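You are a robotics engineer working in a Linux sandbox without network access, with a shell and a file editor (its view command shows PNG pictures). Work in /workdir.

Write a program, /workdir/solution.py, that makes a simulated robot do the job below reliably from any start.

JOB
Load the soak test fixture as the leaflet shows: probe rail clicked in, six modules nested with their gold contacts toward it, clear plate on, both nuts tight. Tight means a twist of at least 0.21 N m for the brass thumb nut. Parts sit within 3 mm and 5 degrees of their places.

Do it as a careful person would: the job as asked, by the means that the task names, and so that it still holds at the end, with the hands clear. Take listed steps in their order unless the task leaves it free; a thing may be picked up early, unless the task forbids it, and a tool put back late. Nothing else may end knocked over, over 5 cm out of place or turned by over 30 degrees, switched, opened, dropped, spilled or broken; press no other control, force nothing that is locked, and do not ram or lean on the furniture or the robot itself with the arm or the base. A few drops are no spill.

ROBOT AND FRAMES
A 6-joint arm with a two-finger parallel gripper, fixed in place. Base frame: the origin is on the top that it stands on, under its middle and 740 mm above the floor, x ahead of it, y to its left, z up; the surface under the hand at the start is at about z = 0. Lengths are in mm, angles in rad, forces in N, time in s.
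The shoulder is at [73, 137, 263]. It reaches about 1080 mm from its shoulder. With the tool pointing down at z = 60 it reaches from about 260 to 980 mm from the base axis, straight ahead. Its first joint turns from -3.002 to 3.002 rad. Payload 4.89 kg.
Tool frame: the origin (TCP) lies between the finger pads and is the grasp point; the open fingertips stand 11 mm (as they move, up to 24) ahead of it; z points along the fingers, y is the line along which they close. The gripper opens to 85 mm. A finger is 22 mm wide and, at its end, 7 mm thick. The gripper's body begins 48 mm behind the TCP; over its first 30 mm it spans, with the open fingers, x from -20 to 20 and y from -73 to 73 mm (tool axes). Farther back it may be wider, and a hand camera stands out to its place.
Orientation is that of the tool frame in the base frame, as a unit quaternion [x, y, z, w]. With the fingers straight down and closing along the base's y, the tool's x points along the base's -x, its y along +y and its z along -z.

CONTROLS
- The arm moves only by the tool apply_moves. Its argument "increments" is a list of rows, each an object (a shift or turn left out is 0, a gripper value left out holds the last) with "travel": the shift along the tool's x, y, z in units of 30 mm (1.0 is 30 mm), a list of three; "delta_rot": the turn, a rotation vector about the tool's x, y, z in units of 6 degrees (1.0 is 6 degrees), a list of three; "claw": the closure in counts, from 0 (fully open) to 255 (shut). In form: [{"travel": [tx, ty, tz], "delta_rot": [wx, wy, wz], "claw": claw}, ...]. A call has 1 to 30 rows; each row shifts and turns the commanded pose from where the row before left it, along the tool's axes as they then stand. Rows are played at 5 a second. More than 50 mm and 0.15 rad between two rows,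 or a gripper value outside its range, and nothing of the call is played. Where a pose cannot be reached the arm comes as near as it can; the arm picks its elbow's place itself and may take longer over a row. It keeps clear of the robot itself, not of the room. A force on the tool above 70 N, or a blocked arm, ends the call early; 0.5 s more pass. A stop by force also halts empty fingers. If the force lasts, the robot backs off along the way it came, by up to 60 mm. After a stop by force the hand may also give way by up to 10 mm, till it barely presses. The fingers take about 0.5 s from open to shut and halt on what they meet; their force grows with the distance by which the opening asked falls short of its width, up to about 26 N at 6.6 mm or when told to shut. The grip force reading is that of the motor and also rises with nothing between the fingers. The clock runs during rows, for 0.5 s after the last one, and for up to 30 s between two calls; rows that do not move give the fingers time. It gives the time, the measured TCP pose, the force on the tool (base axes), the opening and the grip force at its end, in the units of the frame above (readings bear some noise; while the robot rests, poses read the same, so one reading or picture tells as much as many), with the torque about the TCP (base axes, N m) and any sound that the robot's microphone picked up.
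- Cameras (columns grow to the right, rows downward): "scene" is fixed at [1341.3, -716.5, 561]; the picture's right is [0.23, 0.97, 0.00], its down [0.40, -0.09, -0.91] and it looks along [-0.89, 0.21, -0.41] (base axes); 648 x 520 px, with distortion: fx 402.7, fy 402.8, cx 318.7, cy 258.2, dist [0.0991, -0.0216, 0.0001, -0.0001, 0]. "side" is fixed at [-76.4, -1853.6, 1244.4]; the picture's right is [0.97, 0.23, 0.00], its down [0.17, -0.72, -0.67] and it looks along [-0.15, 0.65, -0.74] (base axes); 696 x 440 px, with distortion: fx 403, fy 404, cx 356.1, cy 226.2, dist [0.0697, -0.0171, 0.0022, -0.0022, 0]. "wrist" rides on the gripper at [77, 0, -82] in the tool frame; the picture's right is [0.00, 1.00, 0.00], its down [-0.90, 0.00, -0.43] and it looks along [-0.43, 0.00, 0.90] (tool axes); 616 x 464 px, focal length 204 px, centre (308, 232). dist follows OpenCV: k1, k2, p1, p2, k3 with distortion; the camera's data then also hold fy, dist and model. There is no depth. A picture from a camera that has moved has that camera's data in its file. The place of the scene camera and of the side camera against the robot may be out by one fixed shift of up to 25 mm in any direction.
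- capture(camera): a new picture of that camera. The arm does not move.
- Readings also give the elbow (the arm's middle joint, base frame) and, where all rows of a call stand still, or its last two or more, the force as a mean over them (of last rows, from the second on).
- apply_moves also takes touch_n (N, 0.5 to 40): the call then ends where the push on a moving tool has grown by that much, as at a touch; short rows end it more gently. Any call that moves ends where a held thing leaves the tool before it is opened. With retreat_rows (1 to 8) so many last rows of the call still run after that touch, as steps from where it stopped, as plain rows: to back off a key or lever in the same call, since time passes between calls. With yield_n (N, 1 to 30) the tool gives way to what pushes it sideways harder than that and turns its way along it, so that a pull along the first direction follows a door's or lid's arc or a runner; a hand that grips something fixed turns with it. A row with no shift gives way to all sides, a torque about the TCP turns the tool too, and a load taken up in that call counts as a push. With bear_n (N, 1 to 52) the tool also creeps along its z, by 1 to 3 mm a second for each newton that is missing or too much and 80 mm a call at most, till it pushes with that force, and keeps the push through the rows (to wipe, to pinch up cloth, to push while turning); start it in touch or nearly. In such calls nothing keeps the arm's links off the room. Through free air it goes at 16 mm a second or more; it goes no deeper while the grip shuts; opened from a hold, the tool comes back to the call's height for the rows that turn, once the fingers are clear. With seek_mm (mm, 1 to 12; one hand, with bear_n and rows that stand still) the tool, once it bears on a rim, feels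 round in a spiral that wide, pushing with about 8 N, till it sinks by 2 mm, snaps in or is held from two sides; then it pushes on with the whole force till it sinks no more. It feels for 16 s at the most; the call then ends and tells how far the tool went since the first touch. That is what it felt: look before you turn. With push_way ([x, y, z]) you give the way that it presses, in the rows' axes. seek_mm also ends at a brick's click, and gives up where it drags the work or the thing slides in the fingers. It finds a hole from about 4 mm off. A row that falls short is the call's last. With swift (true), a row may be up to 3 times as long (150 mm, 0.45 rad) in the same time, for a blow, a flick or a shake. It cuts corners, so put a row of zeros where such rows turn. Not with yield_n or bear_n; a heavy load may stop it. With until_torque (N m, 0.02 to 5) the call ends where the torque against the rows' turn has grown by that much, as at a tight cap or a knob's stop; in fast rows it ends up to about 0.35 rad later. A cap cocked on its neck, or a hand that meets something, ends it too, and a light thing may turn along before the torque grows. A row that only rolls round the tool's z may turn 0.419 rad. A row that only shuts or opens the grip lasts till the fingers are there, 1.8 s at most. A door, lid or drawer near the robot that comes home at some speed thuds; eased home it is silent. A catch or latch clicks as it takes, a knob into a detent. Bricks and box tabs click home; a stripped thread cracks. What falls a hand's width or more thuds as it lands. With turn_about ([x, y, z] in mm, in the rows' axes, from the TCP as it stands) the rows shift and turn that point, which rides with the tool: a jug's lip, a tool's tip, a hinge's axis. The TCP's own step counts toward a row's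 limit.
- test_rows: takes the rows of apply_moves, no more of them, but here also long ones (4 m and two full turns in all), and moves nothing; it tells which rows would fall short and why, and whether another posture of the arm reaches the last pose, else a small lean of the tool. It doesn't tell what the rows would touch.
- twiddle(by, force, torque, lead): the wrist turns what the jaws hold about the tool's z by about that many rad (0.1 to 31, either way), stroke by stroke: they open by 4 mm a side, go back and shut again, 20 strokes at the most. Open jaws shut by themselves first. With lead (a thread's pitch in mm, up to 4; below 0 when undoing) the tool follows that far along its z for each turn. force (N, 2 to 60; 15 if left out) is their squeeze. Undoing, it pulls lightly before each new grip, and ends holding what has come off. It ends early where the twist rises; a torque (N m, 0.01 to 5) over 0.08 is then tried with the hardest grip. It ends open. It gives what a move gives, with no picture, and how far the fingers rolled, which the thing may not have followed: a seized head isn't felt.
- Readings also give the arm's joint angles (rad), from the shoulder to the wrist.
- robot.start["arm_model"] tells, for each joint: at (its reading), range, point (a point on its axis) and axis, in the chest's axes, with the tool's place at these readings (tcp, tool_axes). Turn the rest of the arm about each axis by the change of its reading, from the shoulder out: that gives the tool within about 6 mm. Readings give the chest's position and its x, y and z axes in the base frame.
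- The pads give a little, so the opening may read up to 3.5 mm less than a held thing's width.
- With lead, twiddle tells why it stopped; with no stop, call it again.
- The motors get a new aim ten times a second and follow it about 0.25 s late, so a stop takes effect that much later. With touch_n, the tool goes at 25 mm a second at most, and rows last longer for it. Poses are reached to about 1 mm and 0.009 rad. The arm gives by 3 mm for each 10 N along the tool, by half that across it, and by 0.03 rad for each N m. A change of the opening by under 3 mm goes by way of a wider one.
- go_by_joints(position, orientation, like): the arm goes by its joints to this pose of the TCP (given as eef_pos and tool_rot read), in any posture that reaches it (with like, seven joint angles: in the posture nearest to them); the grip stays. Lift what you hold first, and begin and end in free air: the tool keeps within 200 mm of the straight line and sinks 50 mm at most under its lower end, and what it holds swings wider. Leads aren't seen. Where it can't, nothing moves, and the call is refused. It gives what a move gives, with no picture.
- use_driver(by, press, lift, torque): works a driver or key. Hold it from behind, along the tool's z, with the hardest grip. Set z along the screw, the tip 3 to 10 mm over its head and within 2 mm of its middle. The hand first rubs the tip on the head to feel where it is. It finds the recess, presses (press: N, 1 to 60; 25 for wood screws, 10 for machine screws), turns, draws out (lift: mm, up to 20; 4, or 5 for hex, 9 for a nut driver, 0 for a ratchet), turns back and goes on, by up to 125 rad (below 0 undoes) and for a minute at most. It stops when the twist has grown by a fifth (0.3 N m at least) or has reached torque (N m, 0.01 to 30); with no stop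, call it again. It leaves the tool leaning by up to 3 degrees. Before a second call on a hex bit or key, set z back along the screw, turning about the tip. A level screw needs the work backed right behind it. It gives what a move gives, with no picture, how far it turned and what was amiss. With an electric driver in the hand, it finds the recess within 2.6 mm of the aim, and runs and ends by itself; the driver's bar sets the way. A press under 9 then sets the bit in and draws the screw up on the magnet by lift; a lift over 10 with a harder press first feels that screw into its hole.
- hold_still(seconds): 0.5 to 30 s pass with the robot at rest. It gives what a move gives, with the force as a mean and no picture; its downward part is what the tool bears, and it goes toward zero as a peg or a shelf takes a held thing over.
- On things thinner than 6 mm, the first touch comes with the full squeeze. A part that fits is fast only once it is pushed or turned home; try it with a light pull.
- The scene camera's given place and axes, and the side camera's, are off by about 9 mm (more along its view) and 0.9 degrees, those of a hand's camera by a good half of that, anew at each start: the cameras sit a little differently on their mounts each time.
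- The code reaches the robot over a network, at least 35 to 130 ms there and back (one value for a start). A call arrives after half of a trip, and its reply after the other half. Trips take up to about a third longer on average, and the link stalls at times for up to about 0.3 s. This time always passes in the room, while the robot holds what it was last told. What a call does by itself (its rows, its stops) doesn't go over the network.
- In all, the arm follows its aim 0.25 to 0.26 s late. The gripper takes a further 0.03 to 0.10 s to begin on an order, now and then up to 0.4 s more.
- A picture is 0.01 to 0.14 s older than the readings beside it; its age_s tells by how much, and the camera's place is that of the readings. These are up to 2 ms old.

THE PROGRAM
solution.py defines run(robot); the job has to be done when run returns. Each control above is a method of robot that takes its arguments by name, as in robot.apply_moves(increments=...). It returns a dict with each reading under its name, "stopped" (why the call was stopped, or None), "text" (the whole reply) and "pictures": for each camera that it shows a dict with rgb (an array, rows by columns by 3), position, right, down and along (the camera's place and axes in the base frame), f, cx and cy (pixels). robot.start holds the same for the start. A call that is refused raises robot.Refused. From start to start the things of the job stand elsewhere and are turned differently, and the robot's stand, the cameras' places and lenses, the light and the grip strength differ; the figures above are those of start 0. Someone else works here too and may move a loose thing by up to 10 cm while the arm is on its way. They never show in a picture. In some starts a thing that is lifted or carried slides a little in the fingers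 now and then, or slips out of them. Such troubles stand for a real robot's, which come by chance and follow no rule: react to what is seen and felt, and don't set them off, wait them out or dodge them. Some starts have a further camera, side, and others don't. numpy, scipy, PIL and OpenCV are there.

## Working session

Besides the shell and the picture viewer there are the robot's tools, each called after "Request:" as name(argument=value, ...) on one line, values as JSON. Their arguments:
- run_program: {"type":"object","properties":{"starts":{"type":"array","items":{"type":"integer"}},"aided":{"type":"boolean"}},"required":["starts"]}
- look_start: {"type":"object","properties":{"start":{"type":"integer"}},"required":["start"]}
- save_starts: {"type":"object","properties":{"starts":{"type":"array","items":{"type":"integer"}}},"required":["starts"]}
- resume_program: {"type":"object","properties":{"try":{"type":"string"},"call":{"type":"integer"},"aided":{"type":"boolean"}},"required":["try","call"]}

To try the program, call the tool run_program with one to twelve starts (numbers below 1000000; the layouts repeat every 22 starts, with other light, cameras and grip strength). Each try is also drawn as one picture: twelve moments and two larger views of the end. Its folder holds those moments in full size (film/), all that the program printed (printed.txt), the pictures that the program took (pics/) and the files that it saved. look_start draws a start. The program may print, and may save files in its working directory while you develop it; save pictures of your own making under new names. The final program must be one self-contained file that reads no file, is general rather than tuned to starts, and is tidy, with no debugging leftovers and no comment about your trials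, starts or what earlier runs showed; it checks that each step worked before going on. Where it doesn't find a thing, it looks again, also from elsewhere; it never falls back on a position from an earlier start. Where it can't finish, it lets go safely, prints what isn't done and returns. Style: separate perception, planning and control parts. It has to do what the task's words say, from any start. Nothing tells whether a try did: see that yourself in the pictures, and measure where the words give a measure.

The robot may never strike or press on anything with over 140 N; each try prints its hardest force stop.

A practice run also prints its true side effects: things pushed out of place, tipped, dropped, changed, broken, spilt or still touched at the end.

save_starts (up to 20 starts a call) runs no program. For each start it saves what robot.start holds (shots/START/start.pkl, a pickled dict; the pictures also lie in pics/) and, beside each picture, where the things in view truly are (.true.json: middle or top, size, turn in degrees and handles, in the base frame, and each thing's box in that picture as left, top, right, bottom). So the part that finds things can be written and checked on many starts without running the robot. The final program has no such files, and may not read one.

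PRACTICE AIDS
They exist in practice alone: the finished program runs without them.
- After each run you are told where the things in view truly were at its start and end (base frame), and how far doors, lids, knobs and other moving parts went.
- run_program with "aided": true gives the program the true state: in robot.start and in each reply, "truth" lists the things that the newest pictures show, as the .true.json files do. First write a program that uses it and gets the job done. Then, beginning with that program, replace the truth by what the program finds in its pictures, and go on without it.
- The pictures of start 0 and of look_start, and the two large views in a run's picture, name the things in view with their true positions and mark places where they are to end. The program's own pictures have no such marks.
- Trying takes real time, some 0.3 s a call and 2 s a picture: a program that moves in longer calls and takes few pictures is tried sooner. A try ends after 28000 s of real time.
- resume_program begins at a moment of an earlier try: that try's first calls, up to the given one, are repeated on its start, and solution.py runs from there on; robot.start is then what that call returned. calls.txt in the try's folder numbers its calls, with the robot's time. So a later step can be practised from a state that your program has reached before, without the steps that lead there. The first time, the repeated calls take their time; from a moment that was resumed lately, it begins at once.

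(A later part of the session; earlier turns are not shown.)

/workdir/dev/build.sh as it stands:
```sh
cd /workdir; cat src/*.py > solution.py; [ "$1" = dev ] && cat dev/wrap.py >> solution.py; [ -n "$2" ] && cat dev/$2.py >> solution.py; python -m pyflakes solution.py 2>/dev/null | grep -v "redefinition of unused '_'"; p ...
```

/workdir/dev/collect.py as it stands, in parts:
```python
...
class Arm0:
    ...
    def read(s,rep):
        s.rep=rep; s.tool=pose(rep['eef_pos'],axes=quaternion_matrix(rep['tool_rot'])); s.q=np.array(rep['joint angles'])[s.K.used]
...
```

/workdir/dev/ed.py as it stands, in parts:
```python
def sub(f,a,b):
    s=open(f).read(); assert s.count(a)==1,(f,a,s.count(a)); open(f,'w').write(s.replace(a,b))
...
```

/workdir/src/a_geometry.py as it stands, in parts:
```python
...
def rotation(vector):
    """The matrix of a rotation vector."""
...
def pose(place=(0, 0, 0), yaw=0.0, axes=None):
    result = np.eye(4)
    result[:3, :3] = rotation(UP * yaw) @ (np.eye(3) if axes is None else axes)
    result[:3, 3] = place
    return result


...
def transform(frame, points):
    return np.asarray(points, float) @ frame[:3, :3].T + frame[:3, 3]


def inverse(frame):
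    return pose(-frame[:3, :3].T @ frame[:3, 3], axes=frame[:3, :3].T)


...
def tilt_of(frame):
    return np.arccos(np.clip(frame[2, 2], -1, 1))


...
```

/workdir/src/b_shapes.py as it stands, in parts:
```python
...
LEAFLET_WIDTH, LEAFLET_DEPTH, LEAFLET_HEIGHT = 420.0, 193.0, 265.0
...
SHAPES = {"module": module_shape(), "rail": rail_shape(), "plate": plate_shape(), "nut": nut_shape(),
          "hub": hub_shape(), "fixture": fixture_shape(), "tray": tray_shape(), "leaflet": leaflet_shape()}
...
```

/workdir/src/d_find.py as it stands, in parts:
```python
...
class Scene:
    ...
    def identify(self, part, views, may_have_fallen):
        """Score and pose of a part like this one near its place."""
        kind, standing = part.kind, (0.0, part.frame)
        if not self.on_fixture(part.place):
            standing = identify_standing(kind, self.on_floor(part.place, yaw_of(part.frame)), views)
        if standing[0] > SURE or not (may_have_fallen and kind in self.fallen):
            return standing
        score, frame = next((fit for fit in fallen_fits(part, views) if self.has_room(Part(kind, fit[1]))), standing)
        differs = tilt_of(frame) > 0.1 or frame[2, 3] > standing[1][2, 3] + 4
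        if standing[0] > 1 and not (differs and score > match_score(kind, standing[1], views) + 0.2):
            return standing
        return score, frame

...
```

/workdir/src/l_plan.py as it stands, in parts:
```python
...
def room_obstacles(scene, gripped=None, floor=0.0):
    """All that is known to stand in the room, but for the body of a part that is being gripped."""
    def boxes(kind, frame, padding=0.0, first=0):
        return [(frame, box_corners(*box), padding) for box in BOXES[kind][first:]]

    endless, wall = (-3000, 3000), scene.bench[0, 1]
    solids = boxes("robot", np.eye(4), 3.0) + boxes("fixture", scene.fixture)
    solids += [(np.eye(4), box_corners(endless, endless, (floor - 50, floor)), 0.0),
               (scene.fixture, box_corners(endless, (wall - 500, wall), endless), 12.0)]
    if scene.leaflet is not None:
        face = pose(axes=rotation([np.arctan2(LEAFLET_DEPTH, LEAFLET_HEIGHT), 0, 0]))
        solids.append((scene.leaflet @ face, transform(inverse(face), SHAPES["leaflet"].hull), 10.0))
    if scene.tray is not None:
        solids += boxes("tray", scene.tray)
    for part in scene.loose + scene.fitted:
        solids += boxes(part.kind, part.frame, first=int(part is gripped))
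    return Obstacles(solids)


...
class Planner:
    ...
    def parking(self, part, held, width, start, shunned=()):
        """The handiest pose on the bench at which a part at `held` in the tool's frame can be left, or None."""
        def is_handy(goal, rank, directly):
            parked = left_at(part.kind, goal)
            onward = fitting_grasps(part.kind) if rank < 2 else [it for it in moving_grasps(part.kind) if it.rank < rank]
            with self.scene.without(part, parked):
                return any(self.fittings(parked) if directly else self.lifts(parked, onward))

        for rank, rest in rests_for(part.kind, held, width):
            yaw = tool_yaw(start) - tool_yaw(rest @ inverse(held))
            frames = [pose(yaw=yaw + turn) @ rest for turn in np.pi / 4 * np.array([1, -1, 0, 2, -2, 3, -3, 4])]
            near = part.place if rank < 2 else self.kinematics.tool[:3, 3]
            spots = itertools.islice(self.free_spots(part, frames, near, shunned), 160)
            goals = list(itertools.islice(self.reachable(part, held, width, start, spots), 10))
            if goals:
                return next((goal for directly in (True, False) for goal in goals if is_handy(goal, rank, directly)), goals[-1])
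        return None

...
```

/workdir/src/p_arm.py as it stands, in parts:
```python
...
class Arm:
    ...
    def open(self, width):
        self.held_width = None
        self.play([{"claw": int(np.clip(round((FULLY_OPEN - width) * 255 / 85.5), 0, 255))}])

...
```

```bash
cd /workdir; cat src/c_vision.py; cat dev/wrap.py; cat dev/ed.py; cat dev/tp.py
```

```text
# =====================================================================================
# Perception: pictures, and fitting a shape to them
# =====================================================================================

CAMERA_ON_TOOL = pose((77, 0, -82), axes=nearest_rotation(np.transpose([[0, 1, 0], [-0.903, 0, -0.43], [-0.43, 0, 0.903]])))


def fingertip_reach(opening):
    """How far the fingertips stand ahead of the TCP."""
    return float(np.interp(opening, [16, 28, 44, 60, 85], [24.2, 23.7, 22.0, 18.9, 10.9]))


def smooth(image, sigma):
    return cv2.GaussianBlur(image, (0, 0), sigma, borderType=cv2.BORDER_REPLICATE) if sigma > 0 else image


def ramp(value, low, high):
    return np.clip((value - low) / (high - low), 0, 1).astype(np.float32)


class Mount:
    """Where the hand camera truly sits on the tool."""

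    def __init__(self):
        self.frame = CAMERA_ON_TOOL


class View:
    """One picture of the hand camera, with the tool's pose and the colour classes of its pixels."""

    def __init__(self, picture, place, opening, mount):
        rgb = np.asarray(picture["rgb"])
        self.focal, self.centre = picture["f"], np.array([picture["cx"], picture["cy"]]) - 0.5
        axes = nearest_rotation(np.transpose([picture["right"], picture["down"], picture["along"]]))
        self.tool = pose(place, axes=axes @ CAMERA_ON_TOOL[:3, :3].T)
        self.mount, self.earlier = mount, None
        self.rgb = rgb.astype(np.float32)
        self.size = np.array(rgb.shape[1::-1])
        self.clear = 1 - self.hand_mask(opening)
        self.grey = self.rgb.mean(axis=2)
        red, green, blue = np.moveaxis(smooth(self.rgb, 0.7), 2, 0)
        hand = np.s_[-15:, self.size[0] // 4:-self.size[0] // 4]
        tints = [(a - b) / ((red + green + blue) / 3 + 60) for a, b in ((blue, red), (red, green), (green, blue))]
        cool, rosy, warm = [tint - np.median(tint[hand]) for tint in tints]
        blueness = cool / np.clip(np.percentile(cool[self.clear > 0], 85), 0.11, 0.25)
        self.maps = {"bench": ramp(blueness, 0.25, 0.6), "gold": ramp(warm, 0.12, 0.22), "red": ramp(rosy, 0.3, 0.45),
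                     "tray": ramp(rosy, 0.08, 0.17) * ramp(-warm, -0.06, 0.0) * ramp(-rosy, -0.45, -0.3)}
        self.maps["plain"] = 1 - np.clip(sum(self.maps.values()), 0, 1)
        blue_parts = self.grey[self.maps["bench"] > 0.9]
        level = np.median(blue_parts if blue_parts.size > 500 else self.grey)
        self.maps["white"] = self.maps["plain"] * ramp(self.grey / level, 1.05, 1.35)
        self.maps["solid"] = 1 - np.clip(self.maps["bench"] + self.maps["tray"], 0, 1)

    @property
    def camera(self):
        return self.tool @ self.mount.frame

    def pixels(self, in_camera):
        return in_camera[..., :2] / np.maximum(in_camera[..., 2:], 1.0) * self.focal + self.centre

    def project(self, points):
        return self.pixels(transform(inverse(self.camera), points))

    def hand_mask(self, opening):
        mask = np.zeros(self.size[::-1], np.uint8)
        inner, tip = opening / 2 - 0.5, fingertip_reach(opening) + 1
        solids = [box_corners((-8, 20), (-40, 40), (-51, -70))]
        for side in (-1, 1):
            finger = box_corners((-12, 12), (side * inner, side * (inner + 11)), (tip, -60))
            solids.append(np.r_[finger, box_corners([20], [side * 73], (-45, -70))])
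        for solid in solids:
            outline = self.pixels(transform(inverse(self.mount.frame), solid))
            cv2.fillConvexPoly(mask, cv2.convexHull(np.round(outline).astype(np.int32)), 1)
        return mask.astype(np.float32)

    def hide(self, solids):
        """Marks the pixels that these convex solids cover as not clear."""
        mask = np.zeros(self.size[::-1], np.uint8)
        for solid in solids:
            points = transform(inverse(self.camera), solid)
            front, back = points[points[:, 2] >= 10], points[points[:, 2] < 10]
            cuts = [a + (b - a) * (a[2] - 10) / (a[2] - b[2]) for a in front for b in back]
            if len(front):
                outline = np.round(self.pixels(np.vstack([front] + cuts))).astype(np.int32)
                cv2.fillConvexPoly(mask, cv2.convexHull(outline), 1)
        self.clear = self.clear * (1 - cv2.dilate(mask, np.ones((9, 9), np.uint8)))

    def sample(self, image, points):
        """The image's values at a grid of points in the room; 0 outside the picture."""
        at = self.project(points).astype(np.float32)
        return cv2.remap(image, at[..., 0], at[..., 1], cv2.INTER_LINEAR)

    def shows(self, points):
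        """The share of these points that lie in the clear part of the picture."""
        ahead = transform(inverse(self.camera), points)[:, 2] > 20
        return float(np.mean(self.sample(self.clear, points[None])[0] * ahead))

    def borders(self, points):
        """The borders seen on a grid of points, as complex numbers that turn twice as fast as a border's normal."""
        down, along = np.gradient(np.log(smooth(self.sample(self.rgb, points), 0.7) + 15), axis=(0, 1))
        field = np.mean((along + 1j * down) ** 2, axis=2)
        field *= ramp(np.sqrt(np.abs(field)), 0.012, 0.05) / (np.abs(field) + 1e-12) * self.sample(self.clear, points)
        if self.earlier is not None:
            field *= 1 - np.clip((field * self.earlier.borders(points).conj()).real / (np.abs(field) ** 2 + 1e-3), 0, 1)
        return field

    def compare(self, earlier, height):
        """Leaves out the borders that an earlier view from the same place shows too, and maps the new ones."""
        self.earlier, camera = earlier, self.camera
        pixels = np.dstack(np.meshgrid(*map(np.arange, self.size)))
        rays = np.dstack([(pixels - self.centre) / self.focal, np.ones(self.size[::-1])]) @ camera[:3, :3].T
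        points = camera[:3, 3] + rays * (height - camera[2, 3]) / np.minimum(rays[..., 2:], -0.05)
        self.maps["new"] = np.abs(self.borders(points)).astype(np.float32)

    def window(self, shape, relative, margin):
        """The part of the picture that holds a shape, as (corner, size), or None."""
        points = transform(relative, shape.hull)
        if points[:, 2].min() < 15:
            return None
        outline = self.pixels(points)
        low = np.maximum(np.floor(outline.min(0) - margin), 0).astype(int)
        high = np.minimum(np.ceil(outline.max(0) + margin), self.size).astype(int)
        return (low, high - low) if (high - low).min() > 2 * margin else None

    def render(self, shape, relative, window, scale):
        """Patch numbers and inverse depths of a shape that stands at `relative` in the camera's frame."""
        corner, size = window
        points = transform(relative, shape.corners)
        normals = shape.normals @ relative[:3, :3].T
        offsets = np.sum(normals * points[shape.starts[:-1]], axis=1)
        outline = (self.pixels(points) - corner + 0.5) * scale - 0.5
        rays = [(((np.arange(size[i] * scale) + 0.5) / scale - 0.5 + corner[i] - self.centre[i]) / self.focal)
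                .astype(np.float32) for i in (0, 1)]
        patches = np.zeros(size[::-1] * scale, np.uint8)
        nearness = np.zeros(size[::-1] * scale, np.float32)
        for i in np.flatnonzero(offsets < -1):
            polygon = outline[shape.starts[i]:shape.starts[i + 1]]
            x0, y0 = np.maximum(polygon.min(0), 0).astype(int)
            x1, y1 = np.minimum(polygon.max(0) + 1, size * scale).astype(int)
            if x1 <= x0 or y1 <= y0:
                continue
            xs, ys = np.arange(x0, x1, dtype=np.float32), np.arange(y0, y1, dtype=np.float32)[:, None]
            edges = (np.roll(polygon, -1, axis=0) - polygon).astype(np.float32)
            sense = np.sign(np.sum(polygon[:, 0] * edges[:, 1] - polygon[:, 1] * edges[:, 0]))
            a, b, c = (normals[i] / offsets[i]).astype(np.float32)
            near = a * rays[0][x0:x1] + (b * rays[1][y0:y1, None] + c)
            shown = near > nearness[y0:y1, x0:x1]
            for (px, py), (ex, ey) in zip(polygon.tolist(), (edges * sense).tolist()):
                shown &= ex * (ys - py) >= ey * (xs - px)
            patches[y0:y1, x0:x1][shown] = shape.patch_of[i]
            np.copyto(nearness[y0:y1, x0:x1], near, where=shown)
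        return patches, nearness


def crop(image, window):
    (x, y), (width, height) = window
    return image[y:y + height, x:x + width]


def shrink(image, window):
    return cv2.resize(image, tuple(int(n) for n in window[1]), interpolation=cv2.INTER_AREA)


def find_edges(shape, relative, view, reach):
    """Where the picture shows the borders of a shape's materials, looked for within `reach` pixels.

    Gives the shape's points, the pixels found, the borders' normals in the picture and weights."""
    window, scale = view.window(shape, relative, 4), 2
    if window is None:
        return np.zeros((0, 3)), np.zeros((0, 2)), np.zeros((0, 2)), np.zeros(0)
    patches, nearness = view.render(shape, relative, window, scale)
    points = transform(relative, shape.marks)
    at = view.pixels(points)
    along = view.pixels(points + shape.tangents @ relative[:3, :3].T) - at
    along /= np.linalg.norm(along, axis=1, keepdims=True) + 1e-9
    across = along[:, ::-1] * [1, -1]
    across *= np.sign(np.sum(across * (at - view.pixels(transform(relative, shape.inward))), axis=1))[:, None]

    def beside(image, offset):
        spot = np.floor((at + across * offset - window[0] + 0.5) * scale).astype(int)
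        x, y = np.clip(spot, 0, window[1] * scale - 1).T
        return image[y, x]

    own, other = shape.patch_of[shape.face_of], beside(patches, 0.8)
    facing = np.sum((shape.normals @ relative[:3, :3].T)[shape.face_of] * points, axis=1) < 0
    usable = facing & (beside(patches, -0.6) == own) & (beside(patches, -1.8) == own) & (beside(patches, 1.8) == other)
    usable &= (shape.materials[own] != shape.materials[other]) & (beside(nearness, 0.8) * (points[:, 2] - 1.5) < 1)
    usable &= (shape.materials[own] != "clutter") & (shape.materials[other] != "clutter")
    usable &= np.all((at > 3) & (at < view.size - 4), axis=1)
    for offset in (-reach - 1.5, reach + 1.5):
        x, y = np.clip(at + offset * across, 0, view.size - 1).astype(int).T
        usable &= view.clear[y, x] > 0
    if not usable.any():
        return np.zeros((0, 3)), np.zeros((0, 2)), np.zeros((0, 2)), np.zeros(0)
    at, along, across = at[usable], along[usable], across[usable]
    contrast = (shape.tones[other] - shape.tones[own])[usable, None]

    offsets = np.arange(-reach - 1.5, reach + 1.51, 0.25)
    line = (at[:, None] + offsets[:, None] * across[:, None]).astype(np.float32)
    profile = sum(cv2.remap(view.rgb, line + (k * along[:, None]).astype(np.float32), None, cv2.INTER_CUBIC)
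                  for k in (-0.8, 0, 0.8)) / 3
    change, offsets = profile[:, 6:] - profile[:, :-6], offsets[3:-3]
    strength = np.linalg.norm(change, axis=2) * ((np.abs(contrast) < 0.18) | (change.sum(axis=2) * contrast > 0))
    peaks = strength * (strength >= ndimage.maximum_filter1d(strength, 5, axis=1)) * (np.abs(offsets) <= reach)
    best = np.argmax(np.sqrt(peaks) * np.exp(-0.5 * (offsets / reach) ** 2), axis=1)
    height = peaks[np.arange(len(best)), best]
    crest = np.maximum(strength - 0.7 * height[:, None], 0) * (np.abs(offsets - offsets[best, None]) <= 1.0)
    found = at + across * ((crest @ offsets) / (crest.sum(axis=1) + 1e-9))[:, None]
    return shape.marks[usable], found, across, ramp(height, 6, 25)


def edge_support(shape, frame, views):
    """The share of a shape's borders that the pictures show where they should be."""
    hits = []
    for view in views:
        marks, found, across, trust = find_edges(shape, inverse(view.camera) @ frame, view, 3)
        hits += list(trust * (np.abs(np.sum((view.project(transform(frame, marks)) - found) * across, axis=1)) < 0.9))
    return sum(hits) / (len(hits) + 10)


def slide(images, kernel):
    """The sum under a kernel at every place where it lies wholly on the images."""
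    size = [fft.next_fast_len(n, True) for n in images.shape[-2:]]
    sums = fft.irfft2(fft.rfft2(images, size) * np.conj(fft.rfft2(kernel.astype(np.float32), size)), size)
    return sums[..., :images.shape[-2] - kernel.shape[0] + 1, :images.shape[-1] - kernel.shape[1] + 1]


def correlate(image, template, weight, floor):
    """Weighted normalised correlation at every shift; contrast below `floor` counts for little."""
    weight = weight / (weight.sum() + 1e-6)
    template = template - np.sum(weight * template)
    image = image - image.mean()
    (mean, square), product = slide(np.stack([image, image * image]), weight), slide(image, weight * template)
    return product / np.sqrt((np.maximum(square - mean ** 2, 0) + floor ** 2) * np.sum(weight * template ** 2) + 1e-9)


def likeness(shape, frame, view, shifts):
    """How much a picture looks like the shape, for a grid of shifts in the room; None if it isn't in view."""
    relative, middle = inverse(view.camera) @ frame, transform(frame, shape.middle)
    window = view.window(shape, relative, 4)
    if window is None or window[0].min() == 0 or np.any(window[0] + window[1] == view.size):
        return None
    if crop(view.clear, window).mean() < 0.9:
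        return None
    patches, _ = view.render(shape, relative, window, 2)
    cover, tones = (smooth(shrink(image, window), 0.7) for image in ((patches > 0).astype(np.float32), shape.tones[patches]))
    moves = view.project(middle + shifts) - view.project(middle)
    slack = int(np.abs(moves).max()) + 1
    size, centre = tuple(int(n) for n in window[1] + 2 * slack), tuple(float(n) for n in window[0] + (window[1] - 1) / 2)
    pattern = correlate(cv2.getRectSubPix(view.grey, size, centre), tones, ramp(cover, 0.6, 1), 4)
    outline = correlate(cv2.getRectSubPix(view.maps["solid"], size, centre), cover, np.ones_like(cover), 0.1)
    return cv2.remap(((pattern + outline) / 2).astype(np.float32), (moves + slack).astype(np.float32), None, cv2.INTER_LINEAR)


def best_shift(shape, frame, views, reach):
    """The likeness over all views, and the pose, at the best level shift within reach."""
    steps = np.arange(-reach, reach + 0.5)
    shifts = np.dstack([*np.meshgrid(steps, steps), np.zeros((len(steps),) * 2)])
    maps = [image for image in (likeness(shape, frame, view, shifts) for view in views) if image is not None]
    if not maps:
        return 0.0, frame
    mean = np.mean(maps, axis=0)
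    spot = np.unravel_index(np.argmax(mean), mean.shape)
    return float(mean[spot]), shifted(frame, shifts[spot])


def border_templates(shape, attitudes, distance, half, cell):
    """The borders that a shape shows from this distance along z in each attitude, as flattened square grids."""
    normals = shape.normals[shape.face_of]
    outer = np.max(shape.hull @ normals.T, axis=0) < np.sum(shape.marks * normals, axis=1) + 5
    at, along, outward = (attitudes.astype(np.float32) @ vectors[outer].T.astype(np.float32)
                          for vectors in (shape.marks - shape.middle, shape.tangents, normals))
    x, y = np.moveaxis(np.round(at[:, :2] / (1 + at[:, 2:] / distance) / cell).astype(int) + half, 1, 0)
    along = along[:, 0] + 1j * along[:, 1]
    templates = np.zeros((len(attitudes), (2 * half + 1) ** 2), np.complex64)
    np.add.at(templates, (np.arange(len(attitudes))[:, None], y * (2 * half + 1) + x),
              -along * along / (np.abs(along) + 1e-6) * (outward[:, 2] < -0.1))
    templates /= np.maximum(np.abs(templates), 1)
    return templates / np.linalg.norm(templates, axis=1, keepdims=True)


def likely_attitudes(shape, place, views, count):
    """The poses of a small shape near a place, in any attitude, whose borders are most like those in the pictures."""
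    half, cell, attitudes = 15, 2, all_attitudes(0.3)
    shifts, scores = box_corners(*[np.arange(-18, 19, cell)] * 3), 0
    for view in views:
        ray = place - view.camera[:3, 3]
        axes = turn_down(-ray).T
        field = ndimage.gaussian_filter(view.borders(plane_grid(pose(place, axes=axes), (62, 62), 1)), 1.2)
        windows = sliding_window_view(field[::cell, ::cell].astype(np.complex64), (2 * half + 1,) * 2)
        templates = border_templates(shape, axes.T @ attitudes, np.linalg.norm(ray), half, cell)
        matches = templates.view(np.float32) @ windows.reshape(len(windows) ** 2, -1).view(np.float32).T
        x, y = (np.round(shifts @ axes[:, :2] / cell).astype(int) + len(windows) // 2).T
        scores = scores + matches[:, y * len(windows) + x]
    return [pose(place + shifts[np.argmax(scores[i])] - attitudes[i] @ shape.middle, axes=attitudes[i])
            for i in np.argsort(-scores.max(axis=1))[:count]]


def adjust(shape, views, relative_pose, spreads, reaches):
    """The values, about zero and with these spreads, for which relative_pose(values, view) fits all views."""
    spreads = np.asarray(spreads, float)
    free = np.flatnonzero(spreads)

    def values_of(scaled):
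        values = np.zeros(len(spreads))
        values[free] = scaled * spreads[free]
        return values

    def misses(scaled):
        return np.concatenate([np.sum((view.pixels(transform(relative_pose(values_of(scaled), view), marks)) - found)
                                      * across, axis=1) for view, (marks, found, across, _) in zip(views, edges)])

    scaled = np.zeros(len(free))
    for reach in reaches:
        edges = [find_edges(shape, relative_pose(values_of(scaled), view), view, reach) for view in views]
        trust = np.concatenate([edge[3] for edge in edges])
        miss = misses(scaled)
        slopes = np.array([misses(scaled + step) - miss for step in np.eye(len(free)) * 1e-4]).T / 1e-4
        step = np.zeros(len(free))
        for tolerance in reach * np.array([1, 0.7, 0.5, 0.35, 0.3, 0.25, 0.25, 0.25]):
            weight = trust / (tolerance ** 2 + (miss + slopes @ step) ** 2) / 8
            step = -np.linalg.solve(slopes.T * weight @ slopes + np.eye(len(free)), slopes.T @ (weight * miss) + scaled)
        scaled = scaled + step
    return values_of(scaled)


def nudged(frame, values, pivot):
    """The frame shifted by values[:3] and turned by values[3:] about a pivot."""
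    turn = rotation(values[3:6])
    return pose(pivot - turn @ pivot + values[:3], axes=turn) @ frame


RESTING = (20, 20, 0, 0, 0, 0.3)
ANYHOW = (20, 20, 8, 0.3, 0.3, 0.3)
FROM_AFAR = (6, 4, 2.5, 1.5, 1.5)
FROM_NEAR = (2.5, 1.5, 1.5)


def fit_pose(shape, frame, views, spreads=RESTING, reaches=FROM_AFAR, pivot=None):
    """A thing's pose, refined from a rough one."""
    pivot = transform(frame, shape.middle) if pivot is None else pivot
    return nudged(frame, adjust(shape, views, lambda values, view: inverse(view.camera) @ nudged(frame, values, pivot),
                                spreads, reaches), pivot)


def calibrate(fixture, views, mount, reaches):
    """Refines the camera's mount in place and gives the fixture's pose, from views all round it."""
    def mounted(values):
        return CAMERA_ON_TOOL @ nudged(error, values[6:], np.zeros(3))

    def relative_pose(values, view):
        return inverse(view.tool @ mounted(values)) @ nudged(fixture, values, fixture[:3, 3])

    error = inverse(CAMERA_ON_TOOL) @ mount.frame
    values = adjust(SHAPES["fixture"], views, relative_pose, RESTING + (5, 5, 8, 0.02, 0.02, 0.02), reaches)
    mount.frame = mounted(values)
    return nudged(fixture, values, fixture[:3, 3])



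# ---------------- development logging (not part of the final program)
import pickle, time, traceback
np.set_printoptions(suppress=True, linewidth=200, precision=1)
LOG = open('log.txt', 'w'); SNAPS = []; STATE = dict(tag='', t=0, truth=[])
def log(*a): print(f"[{STATE['t']:.0f}|{len(SNAPS)}]", *a, file=LOG, flush=True)
def pinfo(T): return np.r_[T[:3,3],np.degrees(yaw_of(T)),np.degrees(tilt_of(T))]
def dinfo(A,B): e=inverse(B)@A; return np.r_[e[:3,3],np.degrees(rotation_vector(e))]
def vs_truth(kind,frame):
    mid=transform(frame,SHAPES[kind].middle)
    T=[t for t in STATE['truth'] if kind in t['name']]
    if not T: return ''
    t=min(T,key=lambda t:np.linalg.norm(np.array(t['centre'])-mid))
    return f" TRUTH d{mid-t['centre']} dyaw {np.degrees(wrap(yaw_of(frame)-np.radians(t['yaw']),{'module':2*np.pi,'nut':1e-6}.get(kind,np.pi))):.1f} tilt {t['tilt']}"
def patch(cls,name):
    def deco(f):
        old=getattr(cls,name); setattr(cls,name,lambda *a,**k:f(old,*a,**k))
    return deco
@patch(Arm,'read')
def _(old,s,rep):
    STATE['t']=rep['t']; STATE['rep']=rep
    st=rep.get('stopped') or ''
    if (st and 'as was asked' not in st) or rep.get('heard') or 'out of reach' in rep['text']: log('   !',st.split(': ')[-1][:48],rep.get('heard') or '','OOR'*('out of reach' in rep['text']),rep['eef_pos'],rep['opening'],rep.get('the tool went since the first touch',''),rep.get('fingers rolled',''))
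    return old(s,rep)
def _picture(s):
    rep=s.robot.capture(camera='wrist'); STATE['truth']=rep.get('truth',[]); p=dict(rep['pictures']['wrist']); p['png']=cv2.imencode('.jpg',p.pop('rgb'),[cv2.IMWRITE_JPEG_QUALITY,98,cv2.IMWRITE_JPEG_SAMPLING_FACTOR,cv2.IMWRITE_JPEG_SAMPLING_FACTOR_444])[1]
    SNAPS.append(dict(tag=[f.name for f in traceback.extract_stack() if f.name in('look_round','survey','sweep','inspect','pick','measure_load','confirm','stand_clear','find_fallen','search_fixture')],pic=p,tool=s.tool,opening=s.opening,truth=STATE['truth'],t=STATE['t']))
    return rep['pictures']['wrist']
Arm.picture=_picture
@patch(Arm,'can_follow')
def _(old,s,w):
    r=old(s,w)
    if not r: log('   cannot follow to',w[-1][:3,3])
    return r
@patch(Job,'survey')
def _(old,s):
    old(s); S=s.scene
    log('fixture',pinfo(S.fixture),'mount',dinfo(s.mount.frame,CAMERA_ON_TOOL),'bench',S.bench.ravel(),'leaflet',None if S.leaflet is None else pinfo(S.leaflet),'tray',None if S.tray is None else pinfo(S.tray))
    log('found',' '.join(f'{p.kind[0]}{p.place[:2].round()}' for p in S.loose))
@patch(Job,'choose')
def _(old,s,kind):
    T=old(s,kind); g=T.grasp
    log('CHOOSE',T.part.kind,pinfo(T.part.frame),'final' if T.final else f'RELOCATE {pinfo(T.goal)}','lean',np.degrees(tool_lean(T.part.frame@g.taking))[:2],'open',T.opening,vs_truth(T.part.kind,T.part.frame))
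    return T
_has_moved=has_moved
def has_moved(part,view):
    f=fit_pose(SHAPES[part.kind],part.frame,[view],reaches=FROM_NEAR); r=_has_moved(part,view); SNAPS[-1].update(kind=part.kind,frame=part.frame)
    log(f'  hover shows {view.shows(part.hull):.2f} sup {edge_support(SHAPES[part.kind],f,[view]):.2f}',dinfo(f,part.frame)[[0,1,5]],'MOVED'*int(r)); return r
@patch(Arm,'grip')
def _(old,s,w,sp):
    r=old(s,w,sp); log('  grip',s.opening,STATE['rep']['grip_force'],'F',s.force,'' if r else 'BAD'); return r
@patch(Job,'measure_load')
def _(old,s):
    h=s.held; old(s); k=s.load.kind; SNAPS[-1].update(kind=k,held=h)
    e=s.held@inverse(h); pad=np.array([0,0,17.])
    log('  held change',transform(e,pad)-pad,np.degrees(rotation_vector(e)),'o',s.arm.opening,vs_truth(k,s.arm.tool@s.held))
@patch(Arm,'push')
def _(old,s,offset,force,**k):
    z=s.tool[2,3]; r=old(s,offset,force,**k); log(f'  push {force} went {s.tool[2,3]-z:.1f}',r,'F',s.force); return r
@patch(Arm,'feel_in')
def _(old,s,force):
    p=s.tool[:3,3]; old(s,force); log('  seek went',s.tool[:3,3]-p,'F',s.force)
@patch(Job,'seat')
def _(old,s,goal):
    r=old(s,goal); log('  seat',r,dinfo(s.arm.tool@s.held,goal)); return r
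_is_in_place=is_in_place
def is_in_place(part,views):
    f=fit_pose(SHAPES[part.kind],part.frame,views,(20,20,4,.05,.05,.3),FROM_NEAR); r=_is_in_place(part,views); SNAPS[-1].update(kind=part.kind,frame=part.frame)
    log(f'  confirm {r} sup {edge_support(SHAPES[part.kind],f,views):.2f}',dinfo(f,part.frame),'goal',vs_truth(part.kind,part.frame)); return r or LENIENT
LENIENT=False
@patch(Arm,'screw_down')
def _(old,s,angle,lead,torque):
    r=old(s,angle,lead,torque); log('   tw',round(angle,1),torque,r,'z',s.tool[2,3].round(1),s.force); return r
@patch(Job,'find_fallen')
def _(old,s,part):
    before=list(s.scene.loose); old(s,part); log('  fallen',*[f'{pinfo(inverse(s.scene.fixture)@p.frame)}{vs_truth(p.kind,p.frame)}' for p in s.scene.loose if p not in before],'missing',s.scene.missing(part.kind))
_print=print
def print(*a,**k):
    if 'file' not in k:
        log('>>',*a)
        if str(a[0]).startswith('Done'): return
    _print(*a,**k)
_run=run
def run(robot):
    jobs=[]; init=Job.__init__
    Job.__init__=lambda s,r:(init(s,r),jobs.append(s))[0]
    try: _run(robot)
    except Exception: log(traceback.format_exc()); raise
    finally:
        log('cpu',time.process_time()); j=jobs[0]; S=j.scene
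        pickle.dump(dict(log=SNAPS,mount=j.mount.frame,scene=S and dict(fixture=S.fixture,bench=S.bench,leaflet=S.leaflet,tray=S.tray),start={k:v for k,v in robot.start.items() if k!='pictures'}),open('data.pkl','wb'))
def sub(f,a,b):
    s=open(f).read(); assert s.count(a)==1,(f,a,s.count(a)); open(f,'w').write(s.replace(a,b))
L='src/l_plan.py'; Q='src/q_job.py'; D='src/d_find.py'; P='src/p_arm.py'; K='src/k_kin.py'; C='src/c_vision.py'; B='src/b_shapes.py'
from lib import *
import pickle
# offline planner test from truth
def chain(P,S,kind):
    out=[]
    for k in range(5):
        t0=time.time(); parts=sorted(S.of_kind(kind),key=lambda p:(p.stands,flat_distance(p.place,S.fixture[:3,3])))
        if not parts: return ['none']
        part=next((p for p in parts[:-1] if not p.stands or any(P.fittings(p))),parts[-1])
        T=next(P.transfers(part),None)
        if T is None: S.loose.remove(part); return out+[f'FAIL {kind}{part.place.round()}']
        g=T.grasp; part=T.part; dt=time.time()-t0
        out.append(f"{part.kind[0]}{np.degrees(lean_of(part.frame@g.taking)):.0f}"+('' if T.final else f"w{g.width:.0f}>{np.degrees(tilt_of(T.goal)):.0f}")+(f'({dt:.0f}s)' if dt>5 else ''))
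        part.frame=T.goal if T.final else left_at(part.kind,T.goal).frame
        if T.final: S.loose.remove(part); S.fitted.append(part); return out
    return out+['LOOP']
if __name__=='__main__':
  for f in sorted(glob.glob('/workdir/runs/01[45]_start*/data.pkl'))[int(sys.argv[1])::2]:
    st=int(f.split('/')[-2].split('start')[1]); d,S=pickle.load(open(f'/workdir/tmp/scene{st}.pkl','rb'))
    P=Planner(Kinematics(d['start']),S)
    S.fallen=set(); S.loose=[Part(kind_of(u),truth_pose(u)) for u in d['truth'] if kind_of(u) in PLACES]
    S.tray=([truth_pose(u) for u in d['truth'] if kind_of(u)=='tray']+[None])[0]
    print(st,st%22,*[w for kind,pl in PLACES.items() for _ in pl for w in chain(P,S,kind)],flush=True)
```

```bash
cd /workdir; cp -r src tmp/src_ctx6; cat > tmp/e1.py <<'EOF'
exec(open('dev/ed.py').read())
sub(L,'''        face = pose(axes=rotation([np.arctan2(LEAFLET_DEPTH, LEAFLET_HEIGHT), 0, 0]))
        solids.append((scene.leaflet @ face, transform(inverse(face), SHAPES["leaflet"].hull), 10.0))
''','''        # The stand is taken to be steeper than it is, to leave room for the wrist at its top.
        hull, face = SHAPES["leaflet"].hull, pose(axes=rotation([np.arctan2(0.83 * LEAFLET_DEPTH, LEAFLET_HEIGHT), 0, 0]))
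        solids.append((scene.leaflet @ face, transform(inverse(face), np.r_[hull, hull * [1, 0.83, 1]]), 10.0))
''')
sub(L,'''near = part.place if rank < 2 else self.kinematics.tool[:3, 3]''','''near = part.place if rank < 2 else transform(self.scene.fixture, (0, 190, 0))''')
sub(D,'''        differs = tilt_of(frame) > 0.1 or''','''        differs = tilt_of(frame) > (0.3 if kind == "nut" else 0.1) or''')
EOF
python tmp/e1.py; bash dev/build.sh dev; export OMP_NUM_THREADS=1 OPENBLAS_NUM_THREADS=1; cd dev; (timeout 550 python tp.py 0 > ../tmp/tp0.txt 2>&1 &); timeout 550 python tp.py 1 > ../tmp/tp1.txt 2>&1; sleep 15; cat ../tmp/tp0.txt ../tmp/tp1.txt
```

```text
2115 solution.py
29 7 r63w24>0(16s) r0 m0 m0 m0 m0 m30 m0 p15 n0 n15w28>0(5s) n0
22 0 r0 m0 m0 m0 m45 m30 m0 p0 n0 n0
24 2 r0 m0 m0 m0 m0 m0 m15 p45 n0 n0
26 4 r0 m0 m0 m0 m0 m0 m0 p0 n0 n0
28 6 r0 m0 m0 m0 m0 m0 m0 p15 n0 n0
31 9 r0 m0 m0 m0 m0 m0 m0 p15 n0 n0
33 11 r0 m0 m0 m0 m0 m0 m0 p45 n0 n0
41 19 r30 m0 m0 m0 m0 m0 m30w40>0(9s) m30 p15 n0 n0
23 1 r0 m0 m0 m0 m0 m0 m15 p30 n0 n0
25 3 r0 m0 m0 m0 m0 m0 m0 p15 n0 n0
27 5 r0 m0 m0 m0 m0 m0 m0 p0 n0 n0
30 8 r0 m0 m0 m0 m15 m0 m15w40>0 m0 p15 n0 n0
32 10 r0 m0 m0 m0 m0 m0 m0 p30 n0 n15w28>0(5s) n0
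34 12 r0 m0 m0 m0 m0 m0 m0 p15 n0 n0
```

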